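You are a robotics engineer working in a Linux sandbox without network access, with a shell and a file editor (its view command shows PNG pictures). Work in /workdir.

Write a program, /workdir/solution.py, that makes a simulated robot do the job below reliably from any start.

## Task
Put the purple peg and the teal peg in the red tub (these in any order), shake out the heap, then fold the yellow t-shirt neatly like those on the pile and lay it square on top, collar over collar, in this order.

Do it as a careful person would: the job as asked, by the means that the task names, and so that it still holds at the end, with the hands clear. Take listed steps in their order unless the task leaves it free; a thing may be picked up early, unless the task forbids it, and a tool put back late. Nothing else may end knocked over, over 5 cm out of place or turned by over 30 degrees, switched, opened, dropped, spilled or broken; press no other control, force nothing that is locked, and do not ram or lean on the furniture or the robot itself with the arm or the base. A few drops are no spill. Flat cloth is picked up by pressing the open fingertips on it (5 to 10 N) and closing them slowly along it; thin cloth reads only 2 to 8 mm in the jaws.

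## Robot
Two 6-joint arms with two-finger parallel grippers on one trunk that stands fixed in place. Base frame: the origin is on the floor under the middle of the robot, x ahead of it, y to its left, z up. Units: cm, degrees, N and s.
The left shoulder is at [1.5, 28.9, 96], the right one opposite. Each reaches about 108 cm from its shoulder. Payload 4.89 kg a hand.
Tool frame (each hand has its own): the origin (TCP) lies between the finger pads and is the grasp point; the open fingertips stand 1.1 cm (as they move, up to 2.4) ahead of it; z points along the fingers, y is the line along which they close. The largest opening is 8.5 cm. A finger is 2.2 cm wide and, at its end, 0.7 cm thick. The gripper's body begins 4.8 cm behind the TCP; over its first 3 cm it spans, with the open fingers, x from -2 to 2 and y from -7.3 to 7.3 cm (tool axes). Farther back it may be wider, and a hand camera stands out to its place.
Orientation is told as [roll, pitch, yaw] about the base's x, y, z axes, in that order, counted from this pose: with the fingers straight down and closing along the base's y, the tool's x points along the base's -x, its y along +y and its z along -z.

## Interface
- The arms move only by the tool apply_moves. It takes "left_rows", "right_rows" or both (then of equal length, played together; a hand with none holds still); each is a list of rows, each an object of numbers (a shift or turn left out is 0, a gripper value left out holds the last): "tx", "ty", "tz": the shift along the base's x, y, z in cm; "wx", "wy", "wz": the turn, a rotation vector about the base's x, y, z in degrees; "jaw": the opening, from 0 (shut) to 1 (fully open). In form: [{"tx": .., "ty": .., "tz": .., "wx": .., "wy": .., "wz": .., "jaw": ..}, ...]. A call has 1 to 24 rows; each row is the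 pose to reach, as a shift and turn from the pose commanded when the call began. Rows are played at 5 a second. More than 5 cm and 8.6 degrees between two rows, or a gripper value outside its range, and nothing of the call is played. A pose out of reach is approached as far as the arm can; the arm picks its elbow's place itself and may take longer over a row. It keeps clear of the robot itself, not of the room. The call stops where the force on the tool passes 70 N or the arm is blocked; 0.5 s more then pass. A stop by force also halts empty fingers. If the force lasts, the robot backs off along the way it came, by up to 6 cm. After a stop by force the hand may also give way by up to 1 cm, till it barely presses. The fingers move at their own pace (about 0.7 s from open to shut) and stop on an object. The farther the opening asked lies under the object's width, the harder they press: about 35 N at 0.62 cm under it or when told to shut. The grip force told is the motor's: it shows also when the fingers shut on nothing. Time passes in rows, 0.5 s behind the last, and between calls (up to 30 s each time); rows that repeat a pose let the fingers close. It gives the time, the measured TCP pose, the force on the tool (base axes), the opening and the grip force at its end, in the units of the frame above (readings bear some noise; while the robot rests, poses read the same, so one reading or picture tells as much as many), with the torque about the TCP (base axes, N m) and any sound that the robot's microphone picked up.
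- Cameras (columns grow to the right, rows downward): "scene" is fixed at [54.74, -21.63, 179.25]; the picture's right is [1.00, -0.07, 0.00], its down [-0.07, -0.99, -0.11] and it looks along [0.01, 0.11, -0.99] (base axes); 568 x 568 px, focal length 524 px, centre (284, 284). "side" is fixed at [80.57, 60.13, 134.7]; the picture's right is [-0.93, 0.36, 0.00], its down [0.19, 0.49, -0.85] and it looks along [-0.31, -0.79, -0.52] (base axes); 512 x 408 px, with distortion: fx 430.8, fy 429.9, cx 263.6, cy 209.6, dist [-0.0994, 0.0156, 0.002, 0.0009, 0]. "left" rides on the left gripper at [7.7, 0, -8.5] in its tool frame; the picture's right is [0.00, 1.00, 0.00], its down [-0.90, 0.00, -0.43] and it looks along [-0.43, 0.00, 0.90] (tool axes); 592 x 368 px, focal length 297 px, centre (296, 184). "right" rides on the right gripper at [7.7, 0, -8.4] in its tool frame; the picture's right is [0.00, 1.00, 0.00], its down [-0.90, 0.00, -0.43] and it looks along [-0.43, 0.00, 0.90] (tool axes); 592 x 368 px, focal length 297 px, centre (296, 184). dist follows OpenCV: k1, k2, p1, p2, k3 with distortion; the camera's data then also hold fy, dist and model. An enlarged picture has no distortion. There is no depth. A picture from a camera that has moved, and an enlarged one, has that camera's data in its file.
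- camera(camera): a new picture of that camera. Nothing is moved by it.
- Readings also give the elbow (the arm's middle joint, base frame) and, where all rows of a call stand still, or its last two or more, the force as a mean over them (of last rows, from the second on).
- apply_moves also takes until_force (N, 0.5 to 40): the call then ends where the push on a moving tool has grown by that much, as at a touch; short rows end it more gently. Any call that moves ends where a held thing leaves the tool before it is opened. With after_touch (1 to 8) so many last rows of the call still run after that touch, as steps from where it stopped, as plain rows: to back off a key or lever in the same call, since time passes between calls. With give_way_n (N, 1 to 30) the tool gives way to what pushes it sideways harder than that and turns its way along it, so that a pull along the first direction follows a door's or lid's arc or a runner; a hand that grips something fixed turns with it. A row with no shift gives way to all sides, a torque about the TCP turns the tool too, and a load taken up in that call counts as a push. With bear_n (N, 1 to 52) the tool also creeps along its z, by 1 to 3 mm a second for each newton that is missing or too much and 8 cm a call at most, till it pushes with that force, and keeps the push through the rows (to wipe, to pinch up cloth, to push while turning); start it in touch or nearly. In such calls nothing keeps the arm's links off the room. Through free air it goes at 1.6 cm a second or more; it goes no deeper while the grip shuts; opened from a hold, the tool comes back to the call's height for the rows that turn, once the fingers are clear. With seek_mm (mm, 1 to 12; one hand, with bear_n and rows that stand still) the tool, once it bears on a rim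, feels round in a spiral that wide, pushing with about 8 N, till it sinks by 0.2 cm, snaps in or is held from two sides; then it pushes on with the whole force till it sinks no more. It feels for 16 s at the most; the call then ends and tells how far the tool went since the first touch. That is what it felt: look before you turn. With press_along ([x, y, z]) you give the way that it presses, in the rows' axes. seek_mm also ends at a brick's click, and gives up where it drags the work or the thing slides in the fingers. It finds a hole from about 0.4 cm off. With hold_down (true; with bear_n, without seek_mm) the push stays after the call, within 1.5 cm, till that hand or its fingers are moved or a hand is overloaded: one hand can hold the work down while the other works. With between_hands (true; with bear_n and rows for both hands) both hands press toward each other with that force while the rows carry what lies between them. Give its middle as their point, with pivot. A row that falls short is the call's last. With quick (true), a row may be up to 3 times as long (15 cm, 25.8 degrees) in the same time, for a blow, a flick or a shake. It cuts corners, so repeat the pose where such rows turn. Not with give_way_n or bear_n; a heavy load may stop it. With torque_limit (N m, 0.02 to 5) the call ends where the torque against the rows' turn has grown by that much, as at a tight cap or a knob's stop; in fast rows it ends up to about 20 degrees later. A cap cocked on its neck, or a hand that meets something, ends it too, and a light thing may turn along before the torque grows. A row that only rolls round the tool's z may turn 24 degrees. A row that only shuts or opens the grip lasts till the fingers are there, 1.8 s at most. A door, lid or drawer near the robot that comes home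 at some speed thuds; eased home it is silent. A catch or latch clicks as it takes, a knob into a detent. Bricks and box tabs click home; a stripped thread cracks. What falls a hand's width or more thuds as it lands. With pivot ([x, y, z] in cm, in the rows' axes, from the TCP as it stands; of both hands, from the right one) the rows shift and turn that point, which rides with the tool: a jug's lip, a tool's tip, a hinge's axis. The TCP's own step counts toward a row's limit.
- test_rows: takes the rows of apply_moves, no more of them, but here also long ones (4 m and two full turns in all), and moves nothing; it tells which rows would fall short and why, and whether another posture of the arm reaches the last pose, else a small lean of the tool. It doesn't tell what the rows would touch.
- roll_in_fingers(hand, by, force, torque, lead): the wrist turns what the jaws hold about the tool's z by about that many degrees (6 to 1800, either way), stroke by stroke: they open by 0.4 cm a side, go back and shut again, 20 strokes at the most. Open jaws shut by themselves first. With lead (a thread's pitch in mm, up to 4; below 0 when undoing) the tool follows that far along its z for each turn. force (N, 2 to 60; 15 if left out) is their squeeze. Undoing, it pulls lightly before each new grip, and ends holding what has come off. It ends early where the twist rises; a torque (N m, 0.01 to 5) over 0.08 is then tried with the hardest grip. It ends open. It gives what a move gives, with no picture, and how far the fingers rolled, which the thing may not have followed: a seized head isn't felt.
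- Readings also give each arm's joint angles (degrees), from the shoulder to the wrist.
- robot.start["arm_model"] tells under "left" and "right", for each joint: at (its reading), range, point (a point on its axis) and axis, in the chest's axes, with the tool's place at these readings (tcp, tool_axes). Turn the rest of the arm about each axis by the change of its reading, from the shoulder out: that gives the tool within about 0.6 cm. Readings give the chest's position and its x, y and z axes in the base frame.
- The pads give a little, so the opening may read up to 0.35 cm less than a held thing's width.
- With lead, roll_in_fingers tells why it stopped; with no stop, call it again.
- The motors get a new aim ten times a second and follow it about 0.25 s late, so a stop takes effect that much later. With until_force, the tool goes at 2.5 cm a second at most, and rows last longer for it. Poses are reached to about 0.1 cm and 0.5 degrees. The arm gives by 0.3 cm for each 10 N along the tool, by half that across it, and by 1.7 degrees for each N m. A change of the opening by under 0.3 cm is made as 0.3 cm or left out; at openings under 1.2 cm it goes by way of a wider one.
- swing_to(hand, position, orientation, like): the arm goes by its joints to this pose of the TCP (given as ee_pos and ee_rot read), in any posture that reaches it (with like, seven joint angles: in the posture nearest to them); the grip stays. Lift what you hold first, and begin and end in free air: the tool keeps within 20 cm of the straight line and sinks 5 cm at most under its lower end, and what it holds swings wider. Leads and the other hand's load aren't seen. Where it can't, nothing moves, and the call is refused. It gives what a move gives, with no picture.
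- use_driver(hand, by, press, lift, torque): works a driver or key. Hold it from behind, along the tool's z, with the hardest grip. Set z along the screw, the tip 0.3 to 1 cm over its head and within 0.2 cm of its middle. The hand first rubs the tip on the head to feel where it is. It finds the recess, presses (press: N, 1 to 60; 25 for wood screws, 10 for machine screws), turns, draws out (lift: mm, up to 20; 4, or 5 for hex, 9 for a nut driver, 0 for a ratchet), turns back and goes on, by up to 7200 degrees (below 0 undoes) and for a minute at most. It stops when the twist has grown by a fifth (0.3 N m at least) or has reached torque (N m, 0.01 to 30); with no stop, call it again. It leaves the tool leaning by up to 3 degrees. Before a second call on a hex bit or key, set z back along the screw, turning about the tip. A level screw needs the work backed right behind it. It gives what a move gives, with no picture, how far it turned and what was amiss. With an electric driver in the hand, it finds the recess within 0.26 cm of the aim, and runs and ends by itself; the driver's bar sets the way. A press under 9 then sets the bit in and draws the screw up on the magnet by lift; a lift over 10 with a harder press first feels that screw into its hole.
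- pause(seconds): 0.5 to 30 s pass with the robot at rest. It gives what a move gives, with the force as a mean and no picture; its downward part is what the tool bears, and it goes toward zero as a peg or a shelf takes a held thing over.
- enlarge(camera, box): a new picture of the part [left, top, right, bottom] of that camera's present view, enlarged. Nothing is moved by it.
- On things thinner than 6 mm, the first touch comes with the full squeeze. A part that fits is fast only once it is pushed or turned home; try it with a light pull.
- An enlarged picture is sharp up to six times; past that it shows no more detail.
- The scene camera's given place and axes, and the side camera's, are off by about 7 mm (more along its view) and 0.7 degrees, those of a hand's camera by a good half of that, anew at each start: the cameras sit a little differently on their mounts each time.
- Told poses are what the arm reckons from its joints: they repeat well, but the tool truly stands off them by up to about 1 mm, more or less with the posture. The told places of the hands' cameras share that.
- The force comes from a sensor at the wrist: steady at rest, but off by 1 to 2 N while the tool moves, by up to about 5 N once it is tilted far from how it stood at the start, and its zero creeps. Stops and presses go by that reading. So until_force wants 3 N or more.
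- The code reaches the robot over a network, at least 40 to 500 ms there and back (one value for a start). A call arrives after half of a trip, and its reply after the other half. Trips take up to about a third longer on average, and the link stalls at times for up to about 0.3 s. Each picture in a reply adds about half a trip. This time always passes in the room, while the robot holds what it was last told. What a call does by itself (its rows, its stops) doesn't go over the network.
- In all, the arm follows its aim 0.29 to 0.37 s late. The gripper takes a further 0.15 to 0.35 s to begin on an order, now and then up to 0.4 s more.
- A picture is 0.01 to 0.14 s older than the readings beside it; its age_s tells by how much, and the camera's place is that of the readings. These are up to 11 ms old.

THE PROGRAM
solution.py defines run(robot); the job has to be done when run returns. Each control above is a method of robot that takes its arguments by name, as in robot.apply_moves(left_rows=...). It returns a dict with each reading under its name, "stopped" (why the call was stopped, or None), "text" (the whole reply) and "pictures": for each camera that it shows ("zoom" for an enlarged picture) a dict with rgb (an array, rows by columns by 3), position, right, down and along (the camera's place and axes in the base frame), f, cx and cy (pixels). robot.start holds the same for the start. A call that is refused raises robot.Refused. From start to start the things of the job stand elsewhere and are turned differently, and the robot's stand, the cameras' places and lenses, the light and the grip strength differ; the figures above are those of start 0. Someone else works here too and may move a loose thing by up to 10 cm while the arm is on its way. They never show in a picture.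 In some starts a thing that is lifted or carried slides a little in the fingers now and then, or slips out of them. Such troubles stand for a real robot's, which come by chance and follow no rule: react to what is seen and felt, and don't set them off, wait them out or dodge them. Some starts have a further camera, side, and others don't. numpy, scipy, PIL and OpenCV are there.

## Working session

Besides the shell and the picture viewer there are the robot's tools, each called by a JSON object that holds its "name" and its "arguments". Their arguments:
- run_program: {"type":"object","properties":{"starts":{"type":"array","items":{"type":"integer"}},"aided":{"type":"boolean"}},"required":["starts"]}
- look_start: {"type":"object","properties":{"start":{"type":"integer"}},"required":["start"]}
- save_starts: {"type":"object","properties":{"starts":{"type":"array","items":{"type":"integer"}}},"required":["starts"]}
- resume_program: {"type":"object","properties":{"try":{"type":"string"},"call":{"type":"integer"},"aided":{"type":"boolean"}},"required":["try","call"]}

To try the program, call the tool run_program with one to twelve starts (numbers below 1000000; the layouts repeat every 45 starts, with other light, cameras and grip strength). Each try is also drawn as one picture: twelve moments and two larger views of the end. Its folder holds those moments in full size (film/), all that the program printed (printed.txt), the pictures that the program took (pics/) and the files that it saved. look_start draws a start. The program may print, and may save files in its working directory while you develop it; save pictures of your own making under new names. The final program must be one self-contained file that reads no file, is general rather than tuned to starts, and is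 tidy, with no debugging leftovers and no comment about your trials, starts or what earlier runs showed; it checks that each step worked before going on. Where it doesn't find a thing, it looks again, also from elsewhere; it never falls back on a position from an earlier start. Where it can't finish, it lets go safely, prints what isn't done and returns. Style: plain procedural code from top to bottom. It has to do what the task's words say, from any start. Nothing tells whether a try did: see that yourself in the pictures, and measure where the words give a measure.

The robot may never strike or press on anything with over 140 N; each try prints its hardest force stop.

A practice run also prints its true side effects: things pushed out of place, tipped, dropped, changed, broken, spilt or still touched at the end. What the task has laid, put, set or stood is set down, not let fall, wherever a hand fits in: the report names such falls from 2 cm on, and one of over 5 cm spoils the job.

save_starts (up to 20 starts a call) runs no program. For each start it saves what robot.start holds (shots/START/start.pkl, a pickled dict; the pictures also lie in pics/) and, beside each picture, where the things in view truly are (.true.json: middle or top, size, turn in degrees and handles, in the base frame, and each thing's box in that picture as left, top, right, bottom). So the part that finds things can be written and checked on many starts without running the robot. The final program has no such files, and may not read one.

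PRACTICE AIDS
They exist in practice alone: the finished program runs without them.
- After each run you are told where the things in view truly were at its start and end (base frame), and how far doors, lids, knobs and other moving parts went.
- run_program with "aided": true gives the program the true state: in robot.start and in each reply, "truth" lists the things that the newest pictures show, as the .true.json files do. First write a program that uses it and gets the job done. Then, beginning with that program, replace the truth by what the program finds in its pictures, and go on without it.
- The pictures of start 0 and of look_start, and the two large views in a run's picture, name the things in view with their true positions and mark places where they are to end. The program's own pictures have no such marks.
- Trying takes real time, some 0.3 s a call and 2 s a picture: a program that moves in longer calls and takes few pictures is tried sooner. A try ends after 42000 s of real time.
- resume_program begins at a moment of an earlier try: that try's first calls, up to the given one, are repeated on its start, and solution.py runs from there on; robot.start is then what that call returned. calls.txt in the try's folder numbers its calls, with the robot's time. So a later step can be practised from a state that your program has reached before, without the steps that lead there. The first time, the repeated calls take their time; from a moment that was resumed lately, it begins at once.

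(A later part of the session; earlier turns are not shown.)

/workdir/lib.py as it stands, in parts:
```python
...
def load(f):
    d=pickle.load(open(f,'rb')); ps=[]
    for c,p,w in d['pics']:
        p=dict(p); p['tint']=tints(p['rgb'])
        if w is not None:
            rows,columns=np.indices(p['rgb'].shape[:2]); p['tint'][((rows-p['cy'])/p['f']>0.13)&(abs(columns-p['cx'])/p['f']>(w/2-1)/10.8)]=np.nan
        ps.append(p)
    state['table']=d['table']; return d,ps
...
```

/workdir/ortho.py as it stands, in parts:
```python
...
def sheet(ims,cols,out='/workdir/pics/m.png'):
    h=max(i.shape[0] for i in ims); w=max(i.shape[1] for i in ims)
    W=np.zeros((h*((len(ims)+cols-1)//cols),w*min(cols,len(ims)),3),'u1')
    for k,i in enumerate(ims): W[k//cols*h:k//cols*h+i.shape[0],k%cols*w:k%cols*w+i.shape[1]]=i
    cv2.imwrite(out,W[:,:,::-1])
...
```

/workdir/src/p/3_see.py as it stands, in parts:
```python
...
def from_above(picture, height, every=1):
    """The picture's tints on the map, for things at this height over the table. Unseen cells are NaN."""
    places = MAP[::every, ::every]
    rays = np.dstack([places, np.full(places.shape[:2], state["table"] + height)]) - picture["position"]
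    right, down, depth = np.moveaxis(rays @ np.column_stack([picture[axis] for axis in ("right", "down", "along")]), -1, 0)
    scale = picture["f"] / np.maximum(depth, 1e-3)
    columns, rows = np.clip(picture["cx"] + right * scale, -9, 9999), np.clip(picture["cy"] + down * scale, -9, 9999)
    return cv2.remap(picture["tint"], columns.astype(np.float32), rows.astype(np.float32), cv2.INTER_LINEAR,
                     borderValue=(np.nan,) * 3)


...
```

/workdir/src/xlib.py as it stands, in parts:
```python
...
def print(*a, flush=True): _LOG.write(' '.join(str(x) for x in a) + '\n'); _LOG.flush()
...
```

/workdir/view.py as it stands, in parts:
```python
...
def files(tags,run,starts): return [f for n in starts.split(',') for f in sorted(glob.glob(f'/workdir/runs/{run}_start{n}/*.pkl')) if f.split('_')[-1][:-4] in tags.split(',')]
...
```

View /workdir/pics/m.png

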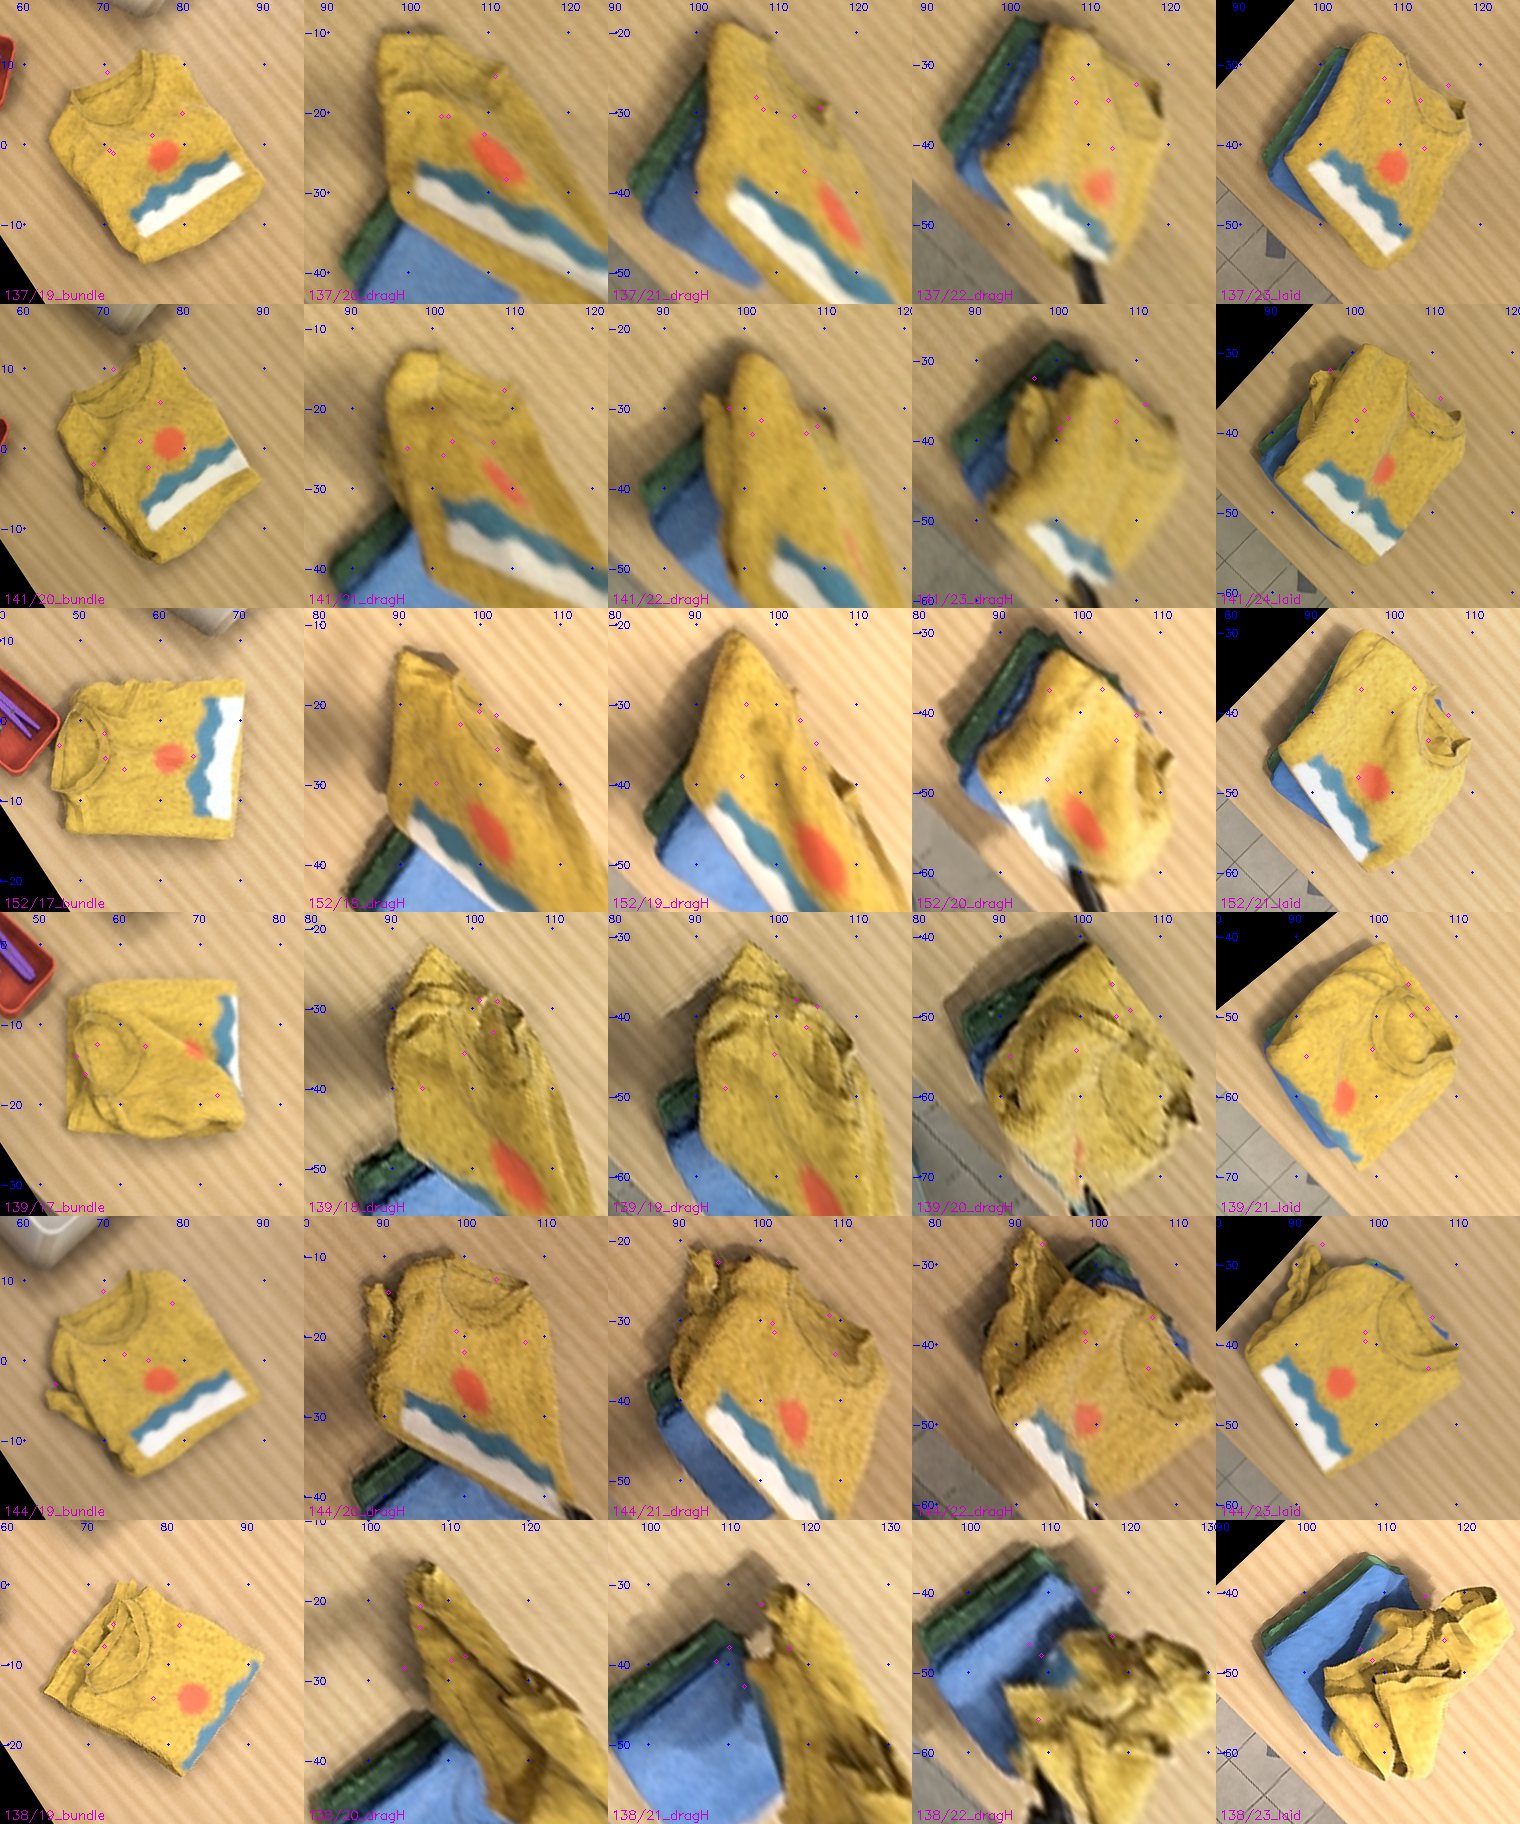

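```bash
cd /workdir && ls runs/011_start52 runs/008_start7 | tr '\n' ' '; sed -n '/^def turn_over/,/^def run/p' runs/011_start52/solution.py | head -120; python3 view.py 6 7 19 laid 011 45,46,48,49,51,52,54,55,56,59,61,62 0; cp pics/m.png pics/l11.png; python3 view.py 6 7 19 laid 012 90,91,92,93,94,96,97,99,100,101,104,107 0; cp pics/m.png pics/l12.png
```

```text
runs/008_start7: 01_survey.pkl 02_peg.pkl 03_tub.pkl 04_peg.pkl 05_tub.pkl 06_pegs.pkl 07_pile.pkl 08_heap.pkl 09_site.png 10_pinchH.pkl 11_hangF.pkl 12_lay1.pkl 13_site.png 14_pinchH.pkl 15_hangF.pkl 16_lay2.pkl 17_pinchH.pkl 18_foldH.pkl 19_side1.pkl 20_pinchH.pkl 21_foldH.pkl 22_strip.pkl 23_pinchH.pkl 24_foldH.pkl 25_bundle.pkl 26_scoopH.pkl 27_liftedH.pkl 28_liftedF.pkl 29_overH.pkl 30_overF.pkl 31_downH.pkl 32_downF.pkl 33_laid.pkl calls.txt film film.png log.txt pics printed.txt solution.py  runs/011_start52: 01_survey.pkl 02_peg.pkl 03_tub.pkl 04_peg.pkl 05_tub.pkl 06_pegs.pkl 07_pile.pkl 08_heap.pkl 09_site.png 10_lay1.pkl 11_site.png 12_lay2.pkl 13_tautH.pkl 14_lay2.pkl 15_side.pkl 16_side.pkl 17_pile.pkl 18_bundle.pkl 19_liftedH.pkl 20_liftedF.pkl 21_overH.pkl 22_overF.pkl 23_downH.pkl 24_downF.pkl 25_laid.pkl calls.txt film film.png log.txt pics printed.txt solution.py 
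```

View /workdir/pics/l11.png

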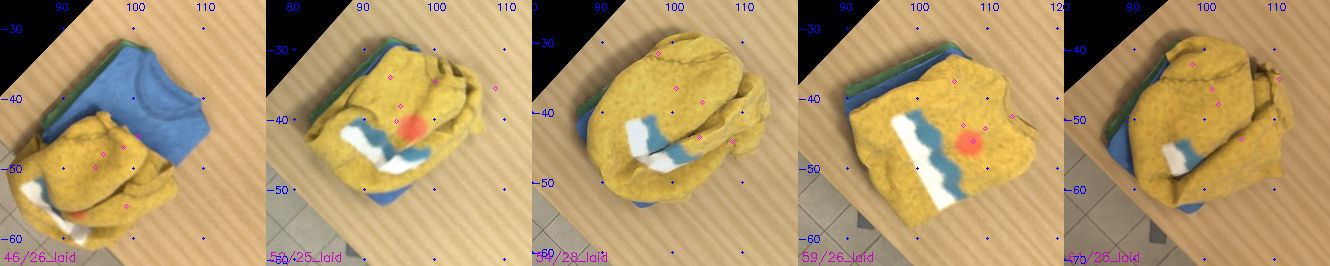

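View /workdir/pics/l12.png

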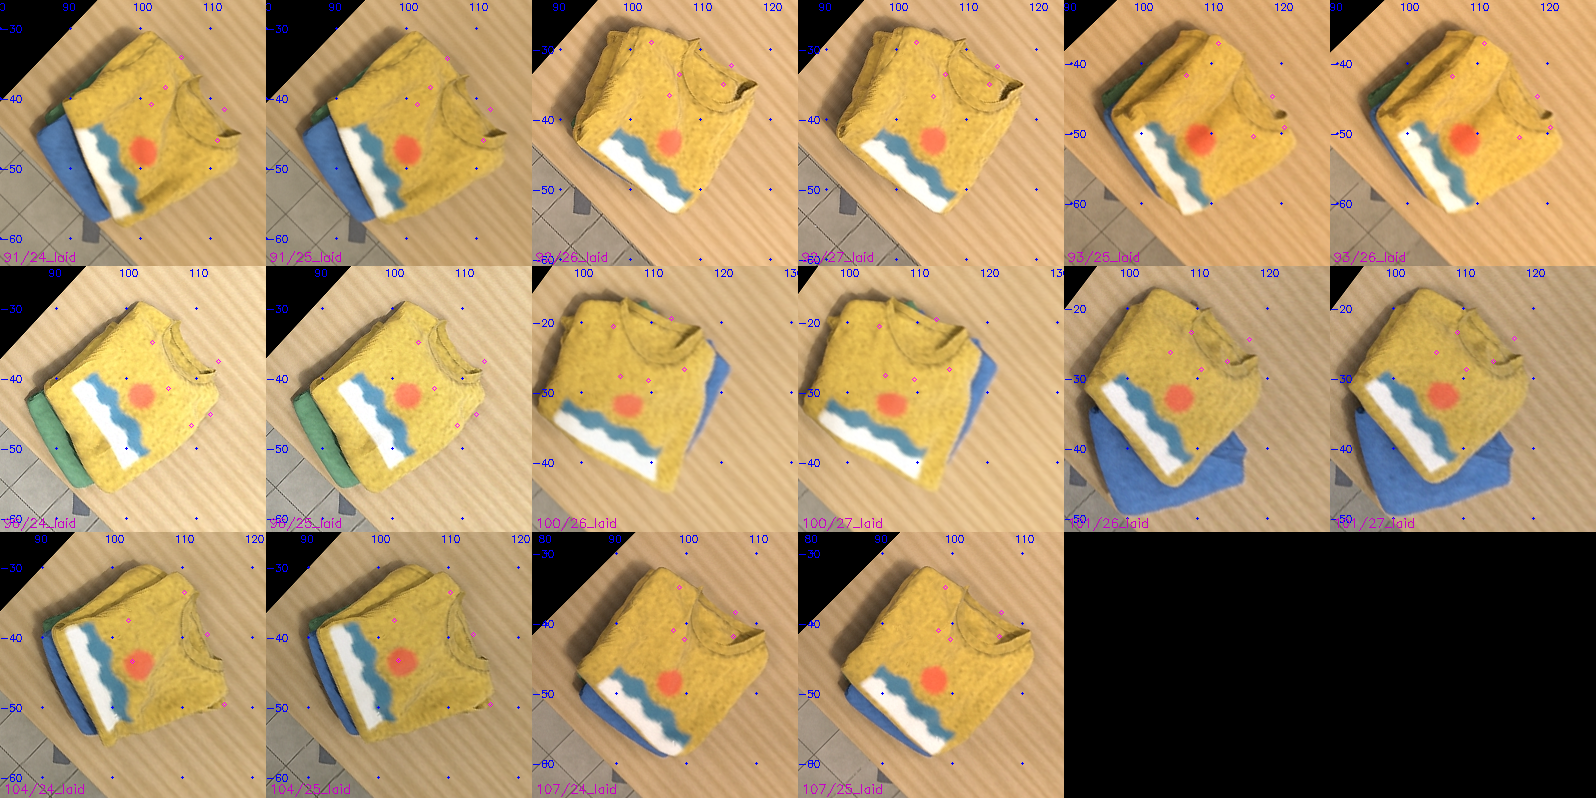

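```bash
cd /workdir && cat > /tmp/tz.py <<'E'
import sys,glob,pickle
for run in sys.argv[1:]:
  for d in sorted(glob.glob(f'/workdir/runs/{run}_start*')):
    out=[]
    for f in sorted(glob.glob(d+'/*.pkl')):
        tag=f.split('_')[-1][:-4]
        if tag in('lay2','side','bundle','laid'):
            t=(pickle.load(open(f,'rb'))['truth'] or {}).get('yellow t-shirt')
            if t: out.append('%s %.1f/%.1f(%.2f)'%(tag,t['top_z']-(78.2 if tag=='laid' else 74),t['centre'][2]-(78.2 if tag=='laid' else 74),t['lies_open']))
    print(d.split('/')[-1],' '.join(out))
E
python3 /tmp/tz.py 012 013; python3 view.py 6 6 22 side 013 139,152,135,136,138,142,145,146,137,144,141
```

```text
012_start100 lay2 3.8/0.5(0.92) side 3.8/0.7(0.74) side 3.3/0.6(0.74) side 3.2/0.6(0.74) side 3.1/0.8(0.56) bundle 3.8/1.4(0.29) bundle 3.9/1.5(0.31) laid 2.9/0.2(0.31) laid 2.8/0.1(0.31)
012_start101 lay2 2.6/0.4(0.96) side 2.6/0.6(0.75) side 2.8/0.8(0.54) bundle 5.0/1.4(0.29) bundle 4.7/1.7(0.28) laid 2.5/0.1(0.29) laid 2.4/0.0(0.29)
012_start104 lay2 3.3/0.5(0.92) side 3.1/0.6(0.74) side 4.0/0.8(0.52) bundle 5.2/1.4(0.27) bundle 4.1/1.4(0.29) laid 3.5/1.1(0.29) laid 3.1/1.0(0.30)
012_start107 lay2 2.8/0.5(0.93) side 3.3/0.6(0.73) side 3.3/0.8(0.56) bundle 4.2/1.3(0.29) bundle 3.9/1.5(0.30) laid 3.5/1.1(0.30) laid 3.4/1.0(0.30)
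012_start90 lay2 3.2/0.5(0.93) side 3.7/0.6(0.75)
012_start91 lay2 3.7/0.6(0.86) side 3.6/0.8(0.65) side 3.6/0.9(0.52) bundle 4.4/1.5(0.28) bundle 4.4/1.5(0.30) laid 3.9/1.2(0.30) laid 3.6/1.1(0.30)
012_start92 lay2 2.9/0.6(0.86) side 3.5/0.8(0.72) side 4.1/0.9(0.55) bundle 4.7/1.5(0.29) bundle 4.1/1.6(0.30) laid 3.9/1.1(0.31) laid 3.7/1.0(0.32)
012_start93 lay2 2.9/0.5(0.90) side 3.1/0.6(0.71) side 3.4/0.8(0.54) bundle 4.0/1.3(0.28) bundle 3.6/1.4(0.30) laid 3.7/1.2(0.29) laid 3.5/1.1(0.30)
012_start94 lay2 2.1/0.4(0.96) side 3.1/0.6(0.74) side 3.1/0.9(0.54) bundle 4.1/1.4(0.28) bundle 4.8/1.6(0.28)
012_start96 lay2 2.6/0.5(0.92) side 2.8/0.6(0.75) side 3.1/0.8(0.54) bundle 5.0/1.3(0.30) bundle 4.2/1.3(0.33) laid 1.2/-1.2(0.33) laid 1.2/-1.2(0.33)
012_start97 lay2 3.0/0.5(0.92) side 3.0/0.5(0.92) side 3.0/0.5(0.92) side 3.0/0.5(0.92) side 4.4/0.7(0.72)
012_start99 lay2 3.3/0.5(0.92) side 3.4/0.7(0.73) side 3.6/0.9(0.55) bundle 4.1/1.4(0.31) bundle 4.2/1.4(0.34)
013_start135 lay2 3.1/0.5(0.89) side 3.4/0.7(0.67) side 3.5/0.8(0.53) bundle 4.6/1.3(0.30) bundle 5.3/1.6(0.26) laid 4.2/1.4(0.29)
013_start136 lay2 2.7/0.5(0.93) side 3.1/0.7(0.69) side 3.5/0.9(0.53) bundle 4.4/1.5(0.28) bundle 4.9/1.9(0.26) laid 4.2/1.2(0.30)
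013_start137 lay2 3.2/0.5(0.93) side 3.1/0.7(0.71) side 3.2/0.9(0.52) bundle 4.7/1.4(0.30) bundle 4.6/1.6(0.30) laid 4.1/1.3(0.31)
013_start138 lay2 3.6/0.5(0.91) side 3.6/0.6(0.73) side 3.5/0.8(0.51) bundle 4.1/1.3(0.26) bundle 3.9/1.5(0.25) laid 6.7/2.5(0.18)
013_start139 lay2 3.0/0.6(0.90) side 3.1/0.7(0.71) side 4.0/0.9(0.54) bundle 6.0/1.6(0.30) laid 5.2/1.5(0.29)
013_start141 lay2 3.7/0.5(0.92) side 4.2/0.7(0.69) side 4.5/0.9(0.50) bundle 4.9/1.4(0.28) bundle 4.2/1.5(0.29) laid 4.5/1.4(0.29)
013_start142 lay2 2.5/0.5(0.92) side 3.3/0.6(0.69) side 4.2/0.8(0.50) bundle 4.3/1.3(0.27) bundle 4.9/1.9(0.21) laid 4.1/0.8(0.32)
013_start144 lay2 3.4/0.6(0.86) side 3.4/0.7(0.68) side 4.4/1.0(0.52) bundle 5.0/1.5(0.28) bundle 4.3/1.6(0.30) laid 3.5/0.8(0.33)
013_start145 lay2 3.1/0.6(0.82) side 3.9/0.8(0.60) side 3.9/0.9(0.57) bundle 6.2/1.4(0.32) bundle 5.4/2.0(0.28) laid 5.1/0.9(0.33)
013_start146 lay2 3.4/0.5(0.90) side 3.6/0.7(0.69) side 3.8/0.9(0.52) bundle 4.2/1.5(0.26) bundle 6.1/1.8(0.28) laid 5.6/1.0(0.31)
013_start149 lay2 2.8/0.5(0.94) side 3.4/0.6(0.71) side 3.9/0.8(0.51)
013_start152 lay2 2.6/0.5(0.93) side 3.6/0.7(0.71) side 3.5/0.9(0.52) bundle 4.9/1.5(0.29) laid 5.1/1.7(0.28)
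```

View /workdir/pics/m.png

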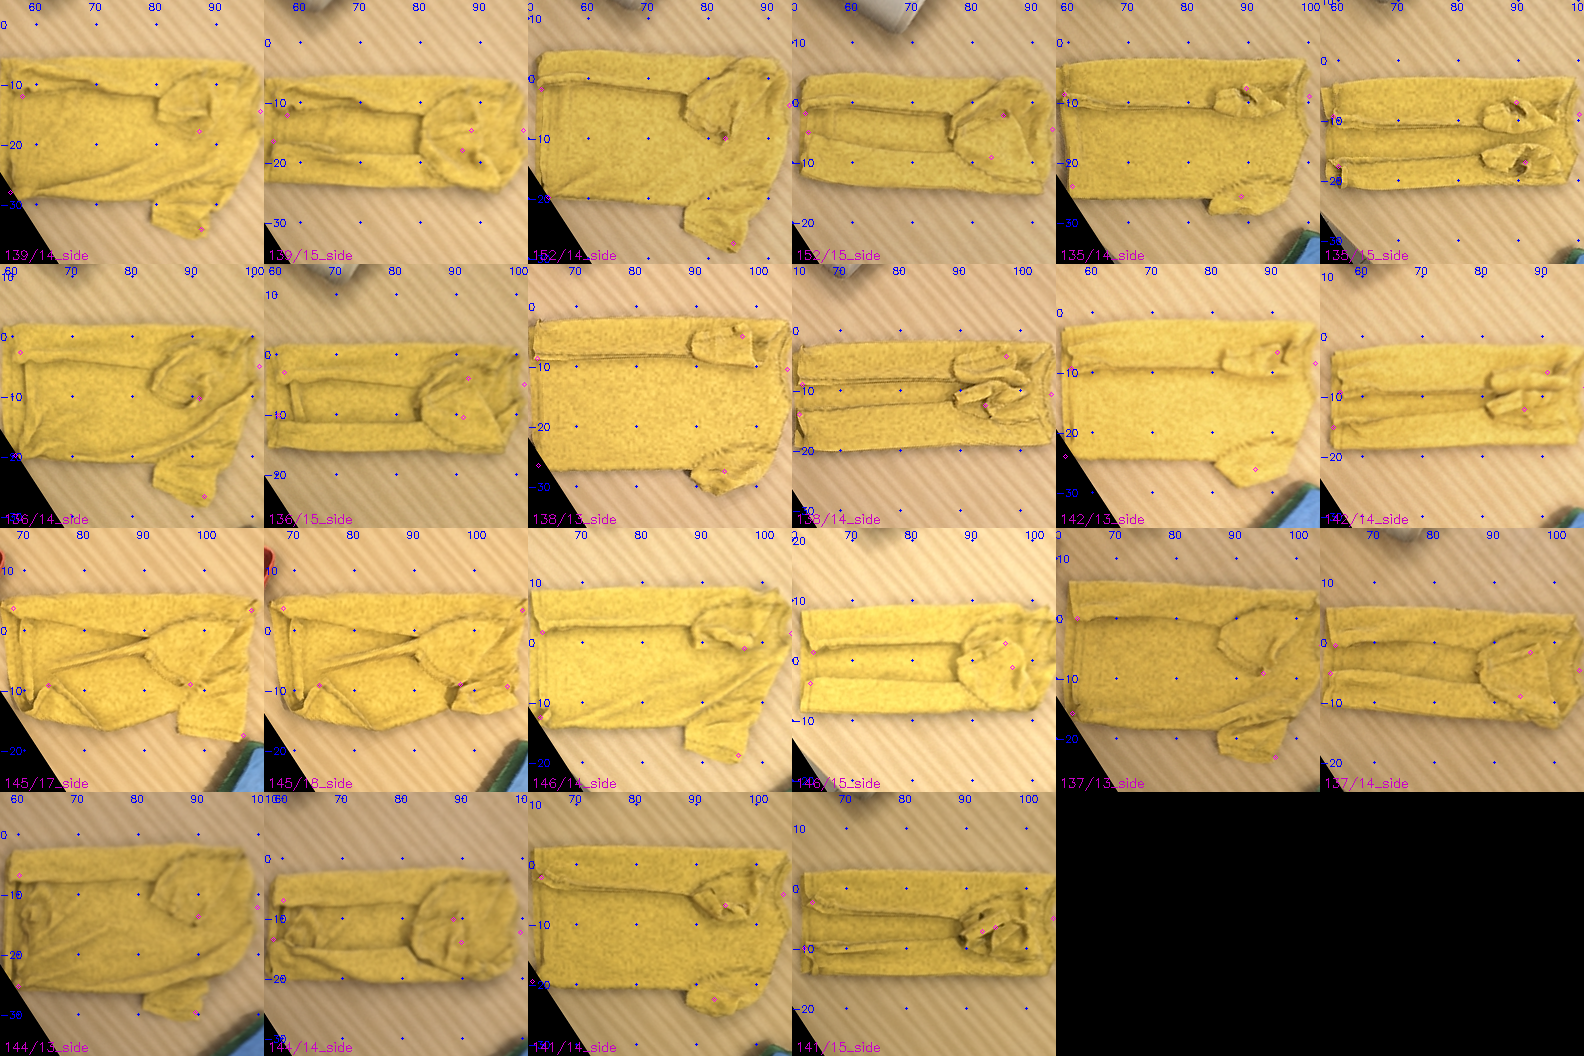

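```bash
cd /workdir && python3 - <<'E'
import pickle,glob,numpy as np
for n in (137,152,144):
    f=sorted(glob.glob(f'runs/013_start{n}/*_pile.pkl'))[0]
    d=pickle.load(open(f,'rb'))
    for k,v in d['truth'].items():
        if 'shirt' in k or 'pile' in k: print(n,k,v)
    print(d['pile'])
E
python3 view.py 3 14 17 pile 013 137,152,144 0; cp pics/m.png pics/p0.png; python3 view.py 3 1 raw pile 013 137 ; cat lib.py
```

```text
137 yellow t-shirt {'name': 'yellow t-shirt', 'centre': [81.8, 1.2, 77.2], 'corners': [[71.7, -2.6, 74.2], [93.8, -0.8, 74.4], [92.5, 4.8, 74.4], [70.1, 6.2, 74.8]], 'top_z': 85.1, 'own_corners': [[87.0, 7.2, 74.1], [82.5, 1.4, 74.1], [71.3, 4.7, 74.1], [91.1, -0.3, 74.1]], 'lies_open': 0.21, 'neck': [74.2, -3.1, 74.5]}
137 folded blue t-shirt {'name': 'folded blue t-shirt', 'centre': [106.0, -40.9, 77.1], 'size': [18.9, 22.9, 2.1], 'yaw': -33.0, 'tilt': 0, 'foot_top_z': [76.1, 78.2]}
137 folded green t-shirt {'name': 'folded green t-shirt', 'centre': [105.9, -39.3, 75.0], 'size': [18.9, 22.9, 2.1], 'yaw': -36.0, 'tilt': 0, 'foot_top_z': [73.8, 76.2]}
{'origin': array([100.60502879, -50.16756626]), 'axis': array([0.53913348, 0.84222034]), 'width': np.float64(17.24931801370773), 'length': np.float64(20.896639248116372), 'middle': array([106.23806766, -41.367779  ]), 'sides': [np.float64(8.931688352255426), np.float64(8.765075932428363)], 'area': 352.125, 'height': 4.0}
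152 yellow t-shirt {'name': 'yellow t-shirt', 'centre': [74.7, -5.8, 77.2], 'corners': [[64.6, -9.7, 74.2], [86.7, -7.9, 74.4], [85.4, -2.3, 74.4], [63.0, -0.9, 74.8]], 'top_z': 85.1, 'own_corners': [[79.9, 0.1, 74.1], [75.5, -5.6, 74.1], [64.3, -2.4, 74.1], [84.0, -7.4, 74.1]], 'lies_open': 0.21, 'neck': [67.2, -10.2, 74.5]}
152 folded blue t-shirt {'name': 'folded blue t-shirt', 'centre': [97.6, -45.6, 77.1], 'size': [18.9, 22.9, 2.1], 'yaw': -33.0, 'tilt': 0, 'foot_top_z': [76.1, 78.2]}
152 folded green t-shirt {'name': 'folded green t-shirt', 'centre': [97.5, -44.0, 75.0], 'size': [18.9, 22.9, 2.1], 'yaw': -36.0, 'tilt': 0, 'foot_top_z': [73.8, 76.2]}
{'origin': array([ 91.65341133, -55.11567932]), 'axis': array([0.54059369, 0.84128382]), 'width': np.float64(17.745939880702824), 'length': np.float64(21.51028120291184), 'middle': array([ 97.46757245, -46.06755357]), 'sides': [np.float64(9.170559027772937), np.float64(9.063334714751072)], 'area': 370.5625, 'height': 4.0}
144 yellow t-shirt {'name': 'yellow t-shirt', 'centre': [74.7, -5.8, 77.2], 'corners': [[64.6, -9.7, 74.2], [86.7, -7.9, 74.4], [85.4, -2.3, 74.4], [63.0, -0.9, 74.8]], 'top_z': 85.1, 'own_corners': [[79.9, 0.1, 74.1], [75.5, -5.6, 74.1], [64.3, -2.4, 74.1], [84.0, -7.4, 74.1]], 'lies_open': 0.21, 'neck': [67.2, -10.2, 74.5]}
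144 folded blue t-shirt {'name': 'folded blue t-shirt', 'centre': [99.5, -42.5, 77.1], 'size': [18.9, 22.9, 2.1], 'yaw': -52.0, 'tilt': 0, 'foot_top_z': [76.1, 78.2]}
144 folded green t-shirt {'name': 'folded green t-shirt', 'centre': [100.5, -42.0, 75.0], 'size': [18.9, 22.9, 2.1], 'yaw': -55.0, 'tilt': 0, 'foot_top_z': [73.8, 76.2]}
{'origin': array([ 90.72258419, -49.33764772]), 'axis': array([0.78056461, 0.6250751 ]), 'width': np.float64(17.35739761156224), 'length': np.float64(20.810930551372447), 'middle': array([ 98.84472217, -42.83345044]), 'sides': [np.float64(8.866826444798818), np.float64(8.856821713968605)], 'area': 353.9375, 'height': 4.0}
import os,glob,pickle,numpy as np,cv2
os.makedirs('/tmp/mk/y_start0',exist_ok=True); os.chdir('/tmp/mk/y_start0'); exec(open('/workdir/solution.py').read()); os.chdir('/workdir')
note=lambda *a:None
def load(f):
    d=pickle.load(open(f,'rb')); ps=[]
    for c,p,w in d['pics']:
        p=dict(p); p['tint']=tints(p['rgb'])
        if w is not None:
            rows,columns=np.indices(p['rgb'].shape[:2]); p['tint'][((rows-p['cy'])/p['f']>0.13)&(abs(columns-p['cx'])/p['f']>(w/2-1)/10.8)]=np.nan
        ps.append(p)
    state['table']=d['table']; return d,ps
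def last(run,n,tag): return sorted(glob.glob(f'/workdir/runs/{run}_start{n}/*_{tag}.pkl'))[-1]
def setup(run,n): d,ps=load(last(run,n,'survey')); map_table(ps); return d,ps
```

View /workdir/pics/p0.png

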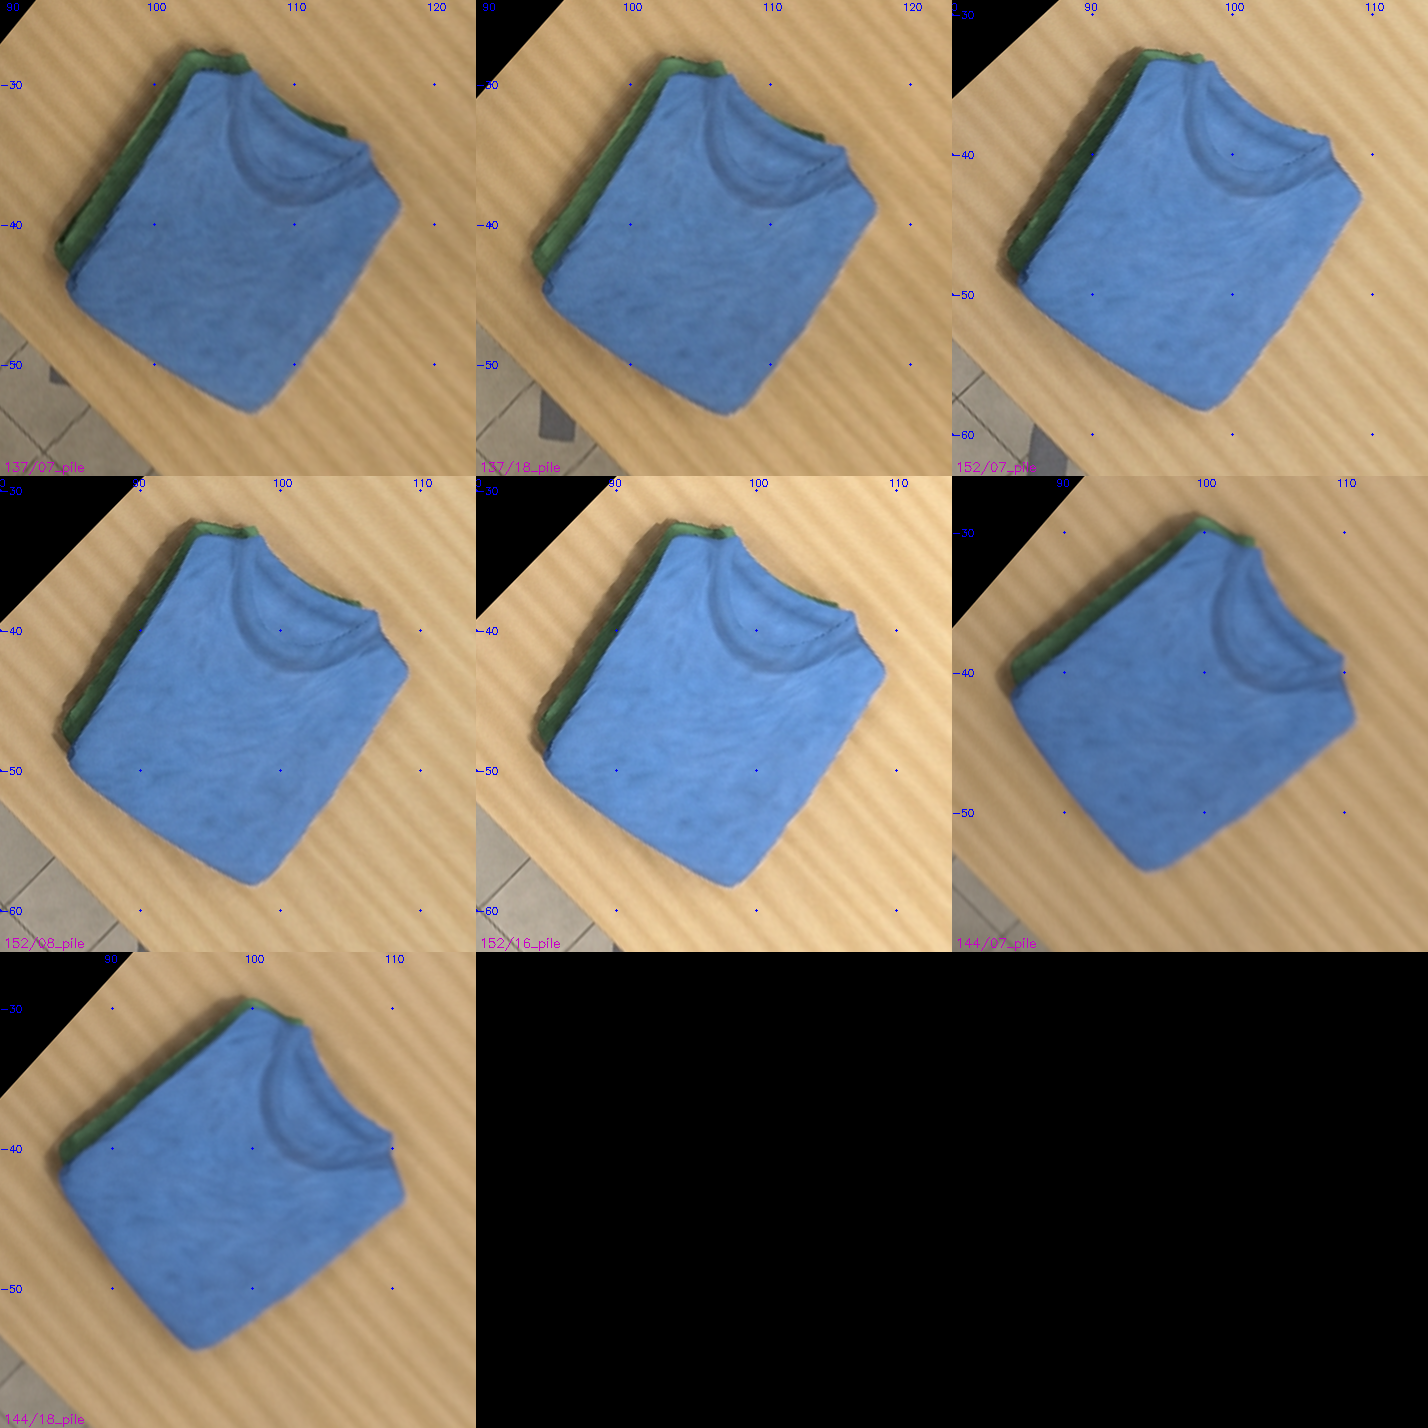

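View /workdir/runs/013_start137/film.png

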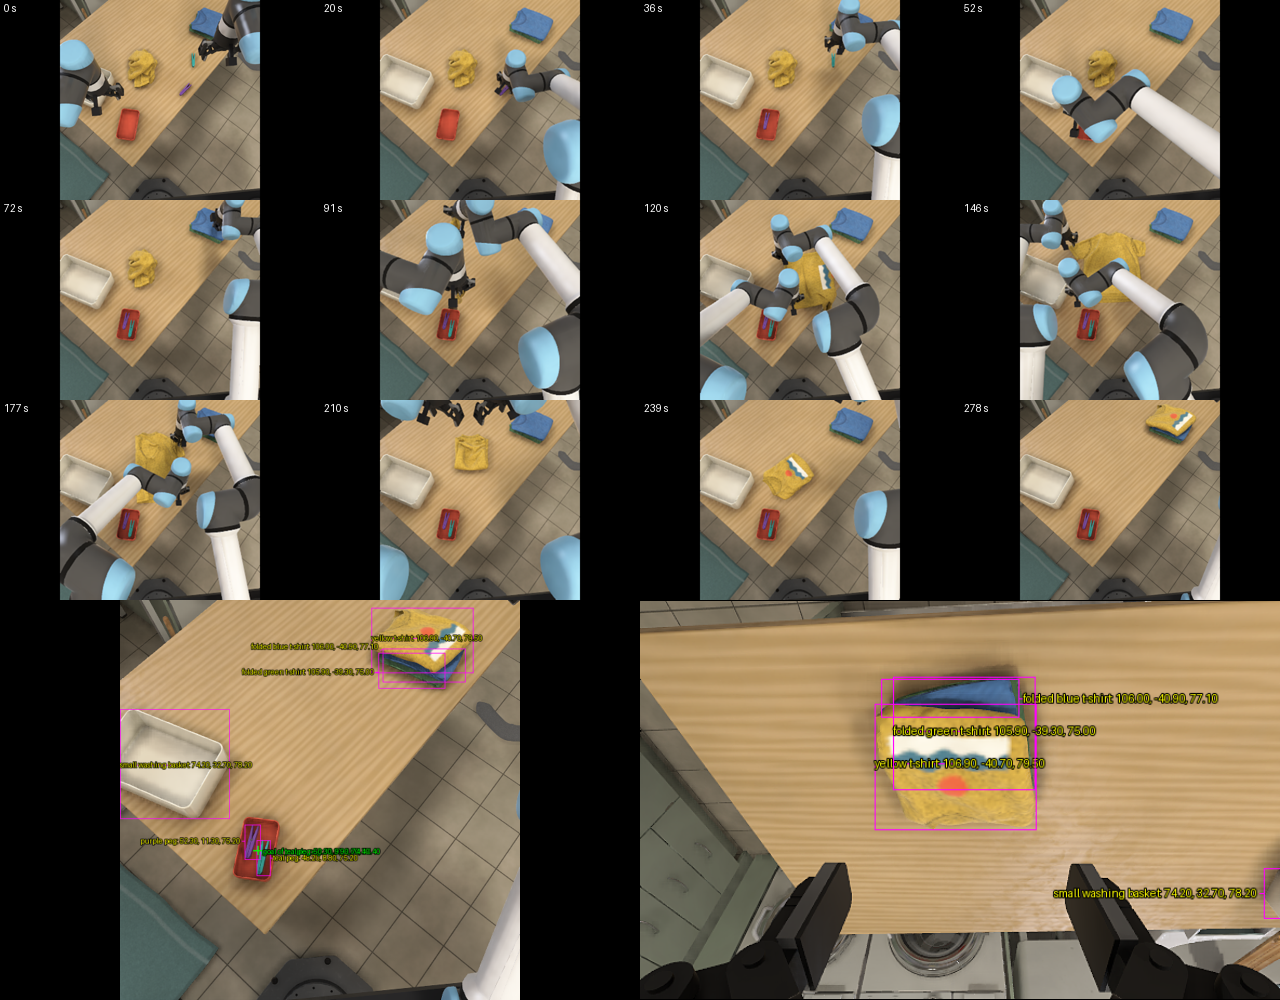

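```bash
cd /workdir && for r in 006_start0 007_start0 009_start0 010_start1; do echo == $r; ls runs/$r | tr '\n' ' '; head -3 runs/$r/log.txt | cut -c1-200; grep -o "clk [0-9.]* real [0-9]*" runs/$r/log.txt | sed -n '1p;$p'; done; grep -o "^  \. [a-z_<]* .* clk [0-9.]* real [0-9]*" runs/013_start137/log.txt | awk '{print $2,$(NF-2),$NF}' | awk 'NR%6==1' | column -c 200; nproc; free -g | head -2; which gcc cc g++ clang tcc rustc go; python3 -c "import numba" ; python3 -c "import mujoco"; python3 -m pip list 2>/dev/null | head -40
```

```text
== 006_start0
calls.txt film film.png log.txt pics printed.txt solution.py tests.pkl  clk 2.7 real 6 | l [57.99, 28.0, 95.01] [0.0, 0.0, 0.0] F[0.1, 0.0, 0.6] w8.53 | r [58.0, -28.1, 95.01] [0.0, 0.0, 0.0] F[0.0, -0.3, 0.7] w8.53 
every row is in reach
every row is in reach
clk 2.7 real 6
clk 2.7 real 6
== 007_start0
calls.txt film film.png log.txt pics printed.txt solution.py tests.pkl  clk 1.9 real 7 | l [57.99, 28.0, 94.99] [-0.1, 0.0, 0.0] F[0.0, 0.1, 0.5] w8.53 | r [57.95, -27.95, 95.0] [-0.1, 0.0, 0.0] F[-0.1, 0.0, 0.5] w8.53 
left hand would fall short: row 4 (row 4: the arm would meet the other arm; short by 2.2 cm and 5.0 degrees; another posture of the arm reaches the last pose)
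right hand would fall short: row 3, 4 (row 3: the arm would meet the other arm; short by 0.7 cm and 1.0 degrees; another posture of the arm reaches the last pose)
clk 1.9 real 7
clk 1.9 real 7
== 009_start0
calls.txt film film.png pics printed.txt solution.py == 010_start1
calls.txt film film.png pics printed.txt solution.py 2
               total        used        free      shared  buff/cache   available
Mem:               3           0           3           0           0           3head: cannot open 'runs/009_start0/log.txt' for reading: No such file or directory
grep: runs/009_start0/log.txt: No such file or directory
head: cannot open 'runs/010_start1/log.txt' for reading: No such file or directory
grep: runs/010_start1/log.txt: No such file or directory
bash: column: command not found
which: no gcc in (/usr/local/sbin:/usr/local/bin:/usr/sbin:/usr/bin:/sbin:/bin)
which: no cc in (/usr/local/sbin:/usr/local/bin:/usr/sbin:/usr/bin:/sbin:/bin)
which: no g++ in (/usr/local/sbin:/usr/local/bin:/usr/sbin:/usr/bin:/sbin:/bin)
which: no clang in (/usr/local/sbin:/usr/local/bin:/usr/sbin:/usr/bin:/sbin:/bin)
which: no tcc in (/usr/local/sbin:/usr/local/bin:/usr/sbin:/usr/bin:/sbin:/bin)
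which: no rustc in (/usr/local/sbin:/usr/local/bin:/usr/sbin:/usr/bin:/sbin:/bin)
which: no go in (/usr/local/sbin:/usr/local/bin:/usr/sbin:/usr/bin:/sbin:/bin)
Traceback (most recent call last):
  File "<string>", line 1, in <module>
    import numba
ModuleNotFoundError: No module named 'numba'
```

```bash
cd /workdir && for r in 009_start0 010_start1; do echo == $r; head -c 600 runs/$r/printed.txt; tail -3 runs/$r/calls.txt | cut -c1-200; ls -la --time-style=full-iso runs/$r | head -8; done; ls -la --time-style=full-iso runs/008_start0 | head -5;  grep -E "^  \. " runs/013_start137/log.txt | sed -E 's/^  \. ([^ ]*) .* clk ([0-9.]*) real ([0-9]*).*/\1 \2 \3/' | awk 'NR%5==1' | tr '\n' ';'; for r in runs/002* runs/003* runs/004_start0 runs/005_start0; do echo; echo $r;  cat $r/log.txt $r/printed.txt 2>/dev/null| grep -o "clk [0-9.]* real [0-9]*" | tail -1; done
```

```text
== 009_start0
t0 12:16:02
t1 12:16:32
1 8.6 s pause
total 948
drwxr-xr-x  4 agent agent   4096 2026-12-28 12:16:49.600161481 +0000 .
drwxr-xr-x 72 agent agent   4096 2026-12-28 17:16:22.372818371 +0000 ..
-rw-r--r--  1 agent agent     14 1970-01-01 00:00:00.000000000 +0000 calls.txt
drwxr-xr-x  2 agent agent   4096 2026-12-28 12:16:49.596161480 +0000 film
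-rw-r--r--  1 agent agent 941743 1970-01-01 00:00:00.000000000 +0000 film.png
drwxr-xr-x  2 agent agent   4096 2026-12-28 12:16:02.181947561 +0000 pics
-rw-r--r--  1 agent agent     24 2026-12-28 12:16:32.552935451 +0000 printed.txt
== 010_start1
t0 12:17:45
t1 12:18:20
1 8.6 s pause
total 896
drwxr-xr-x  4 agent agent   4096 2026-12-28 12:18:40.092165519 +0000 .
drwxr-xr-x 72 agent agent   4096 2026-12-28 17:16:22.372818371 +0000 ..
-rw-r--r--  1 agent agent     14 1970-01-01 00:00:00.000000000 +0000 calls.txt
drwxr-xr-x  2 agent agent   4096 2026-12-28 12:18:40.080165518 +0000 film
-rw-r--r--  1 agent agent 888276 1970-01-01 00:00:00.000000000 +0000 film.png
drwxr-xr-x  2 agent agent   4096 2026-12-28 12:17:45.113240106 +0000 pics
-rw-r--r--  1 agent agent     24 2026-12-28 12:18:20.640779318 +0000 printed.txt
total 29452
drwxr-xr-x  4 agent agent    4096 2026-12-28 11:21:53.140040998 +0000 .
drwxr-xr-x 72 agent agent    4096 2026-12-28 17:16:22.372818371 +0000 ..
-rw-r--r--  1 agent agent 1309157 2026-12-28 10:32:30.940422840 +0000 01_survey.pkl
-rw-r--r--  1 agent agent 1309597 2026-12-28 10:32:46.267218816 +0000 02_peg.pkl
travel<survey 2.3 10;travel<home_in 16.6 73;travel<home_in 25.3 111;travel<home_in 35.9 159;travel<home_in 45.5 208;travel<look 55.1 247;feel<study_pile 72.3 314;pinch<shake_by_ends 85.2 506;shake_by_ends<persist 98.5 1647;pinch<pinch_edge 113.1 1881;shake_by_hem<persist 131.2 2456;travel<pinch 146.2 2898;release<carry_over 161.2 3916;carry_over<fold_over 180 4743;pinch<pinch_edge 191.2 5001;release<carry_over 207.2 5781;turn_over<persist 226.3 7073;travel<pile_pictures 241.8 7568;pinch<pinch_edge 254.3 7766;release<draw_onto_pile 269.2 8673;
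runs/002_start0

runs/003_start0
clk 19.3 real 354

runs/004_start0
clk 19.6 real 680

runs/005_start0
clk 46.4 real 535
```

```bash
cd /workdir && python3 view.py 6 8 16 bundle 012 91,92,93,94,96,99,100,101,104,107; cp pics/m.png pics/b12.png; python3 - <<'E'
import sys; sys.path.insert(0,'/workdir')
from view import *
ims=[]
for run,ns in (('012','91,92,93,94,96,99,100,101,104,107'),('013','137,141,144')):
  for f in files('flipF',run,ns):
    d=pickle.load(open(f,'rb'))
    for c,p,_ in d['pics']:
        if c!='side': continue
        h=d['hands']; m=(h['left'][:3]+h['right'][:3])/2-[0,0,11]; r=m-p['position']; u=p['cx']+p['f']*(r@p['right'])/(r@p['along']); v=p['cy']+p['f']*(r@p['down'])/(r@p['along'])
        im=cv2.getRectSubPix(p['rgb'],(150,170),(float(u),float(v))); im=cv2.resize(im,None,fx=2.2,fy=2.2,interpolation=cv2.INTER_CUBIC); cv2.putText(im,f.split('start')[-1][:-4],(3,12),0,.45,(255,0,255)); ims.append(im)
sheet(ims,5)
E
```

```text
(no output)
```

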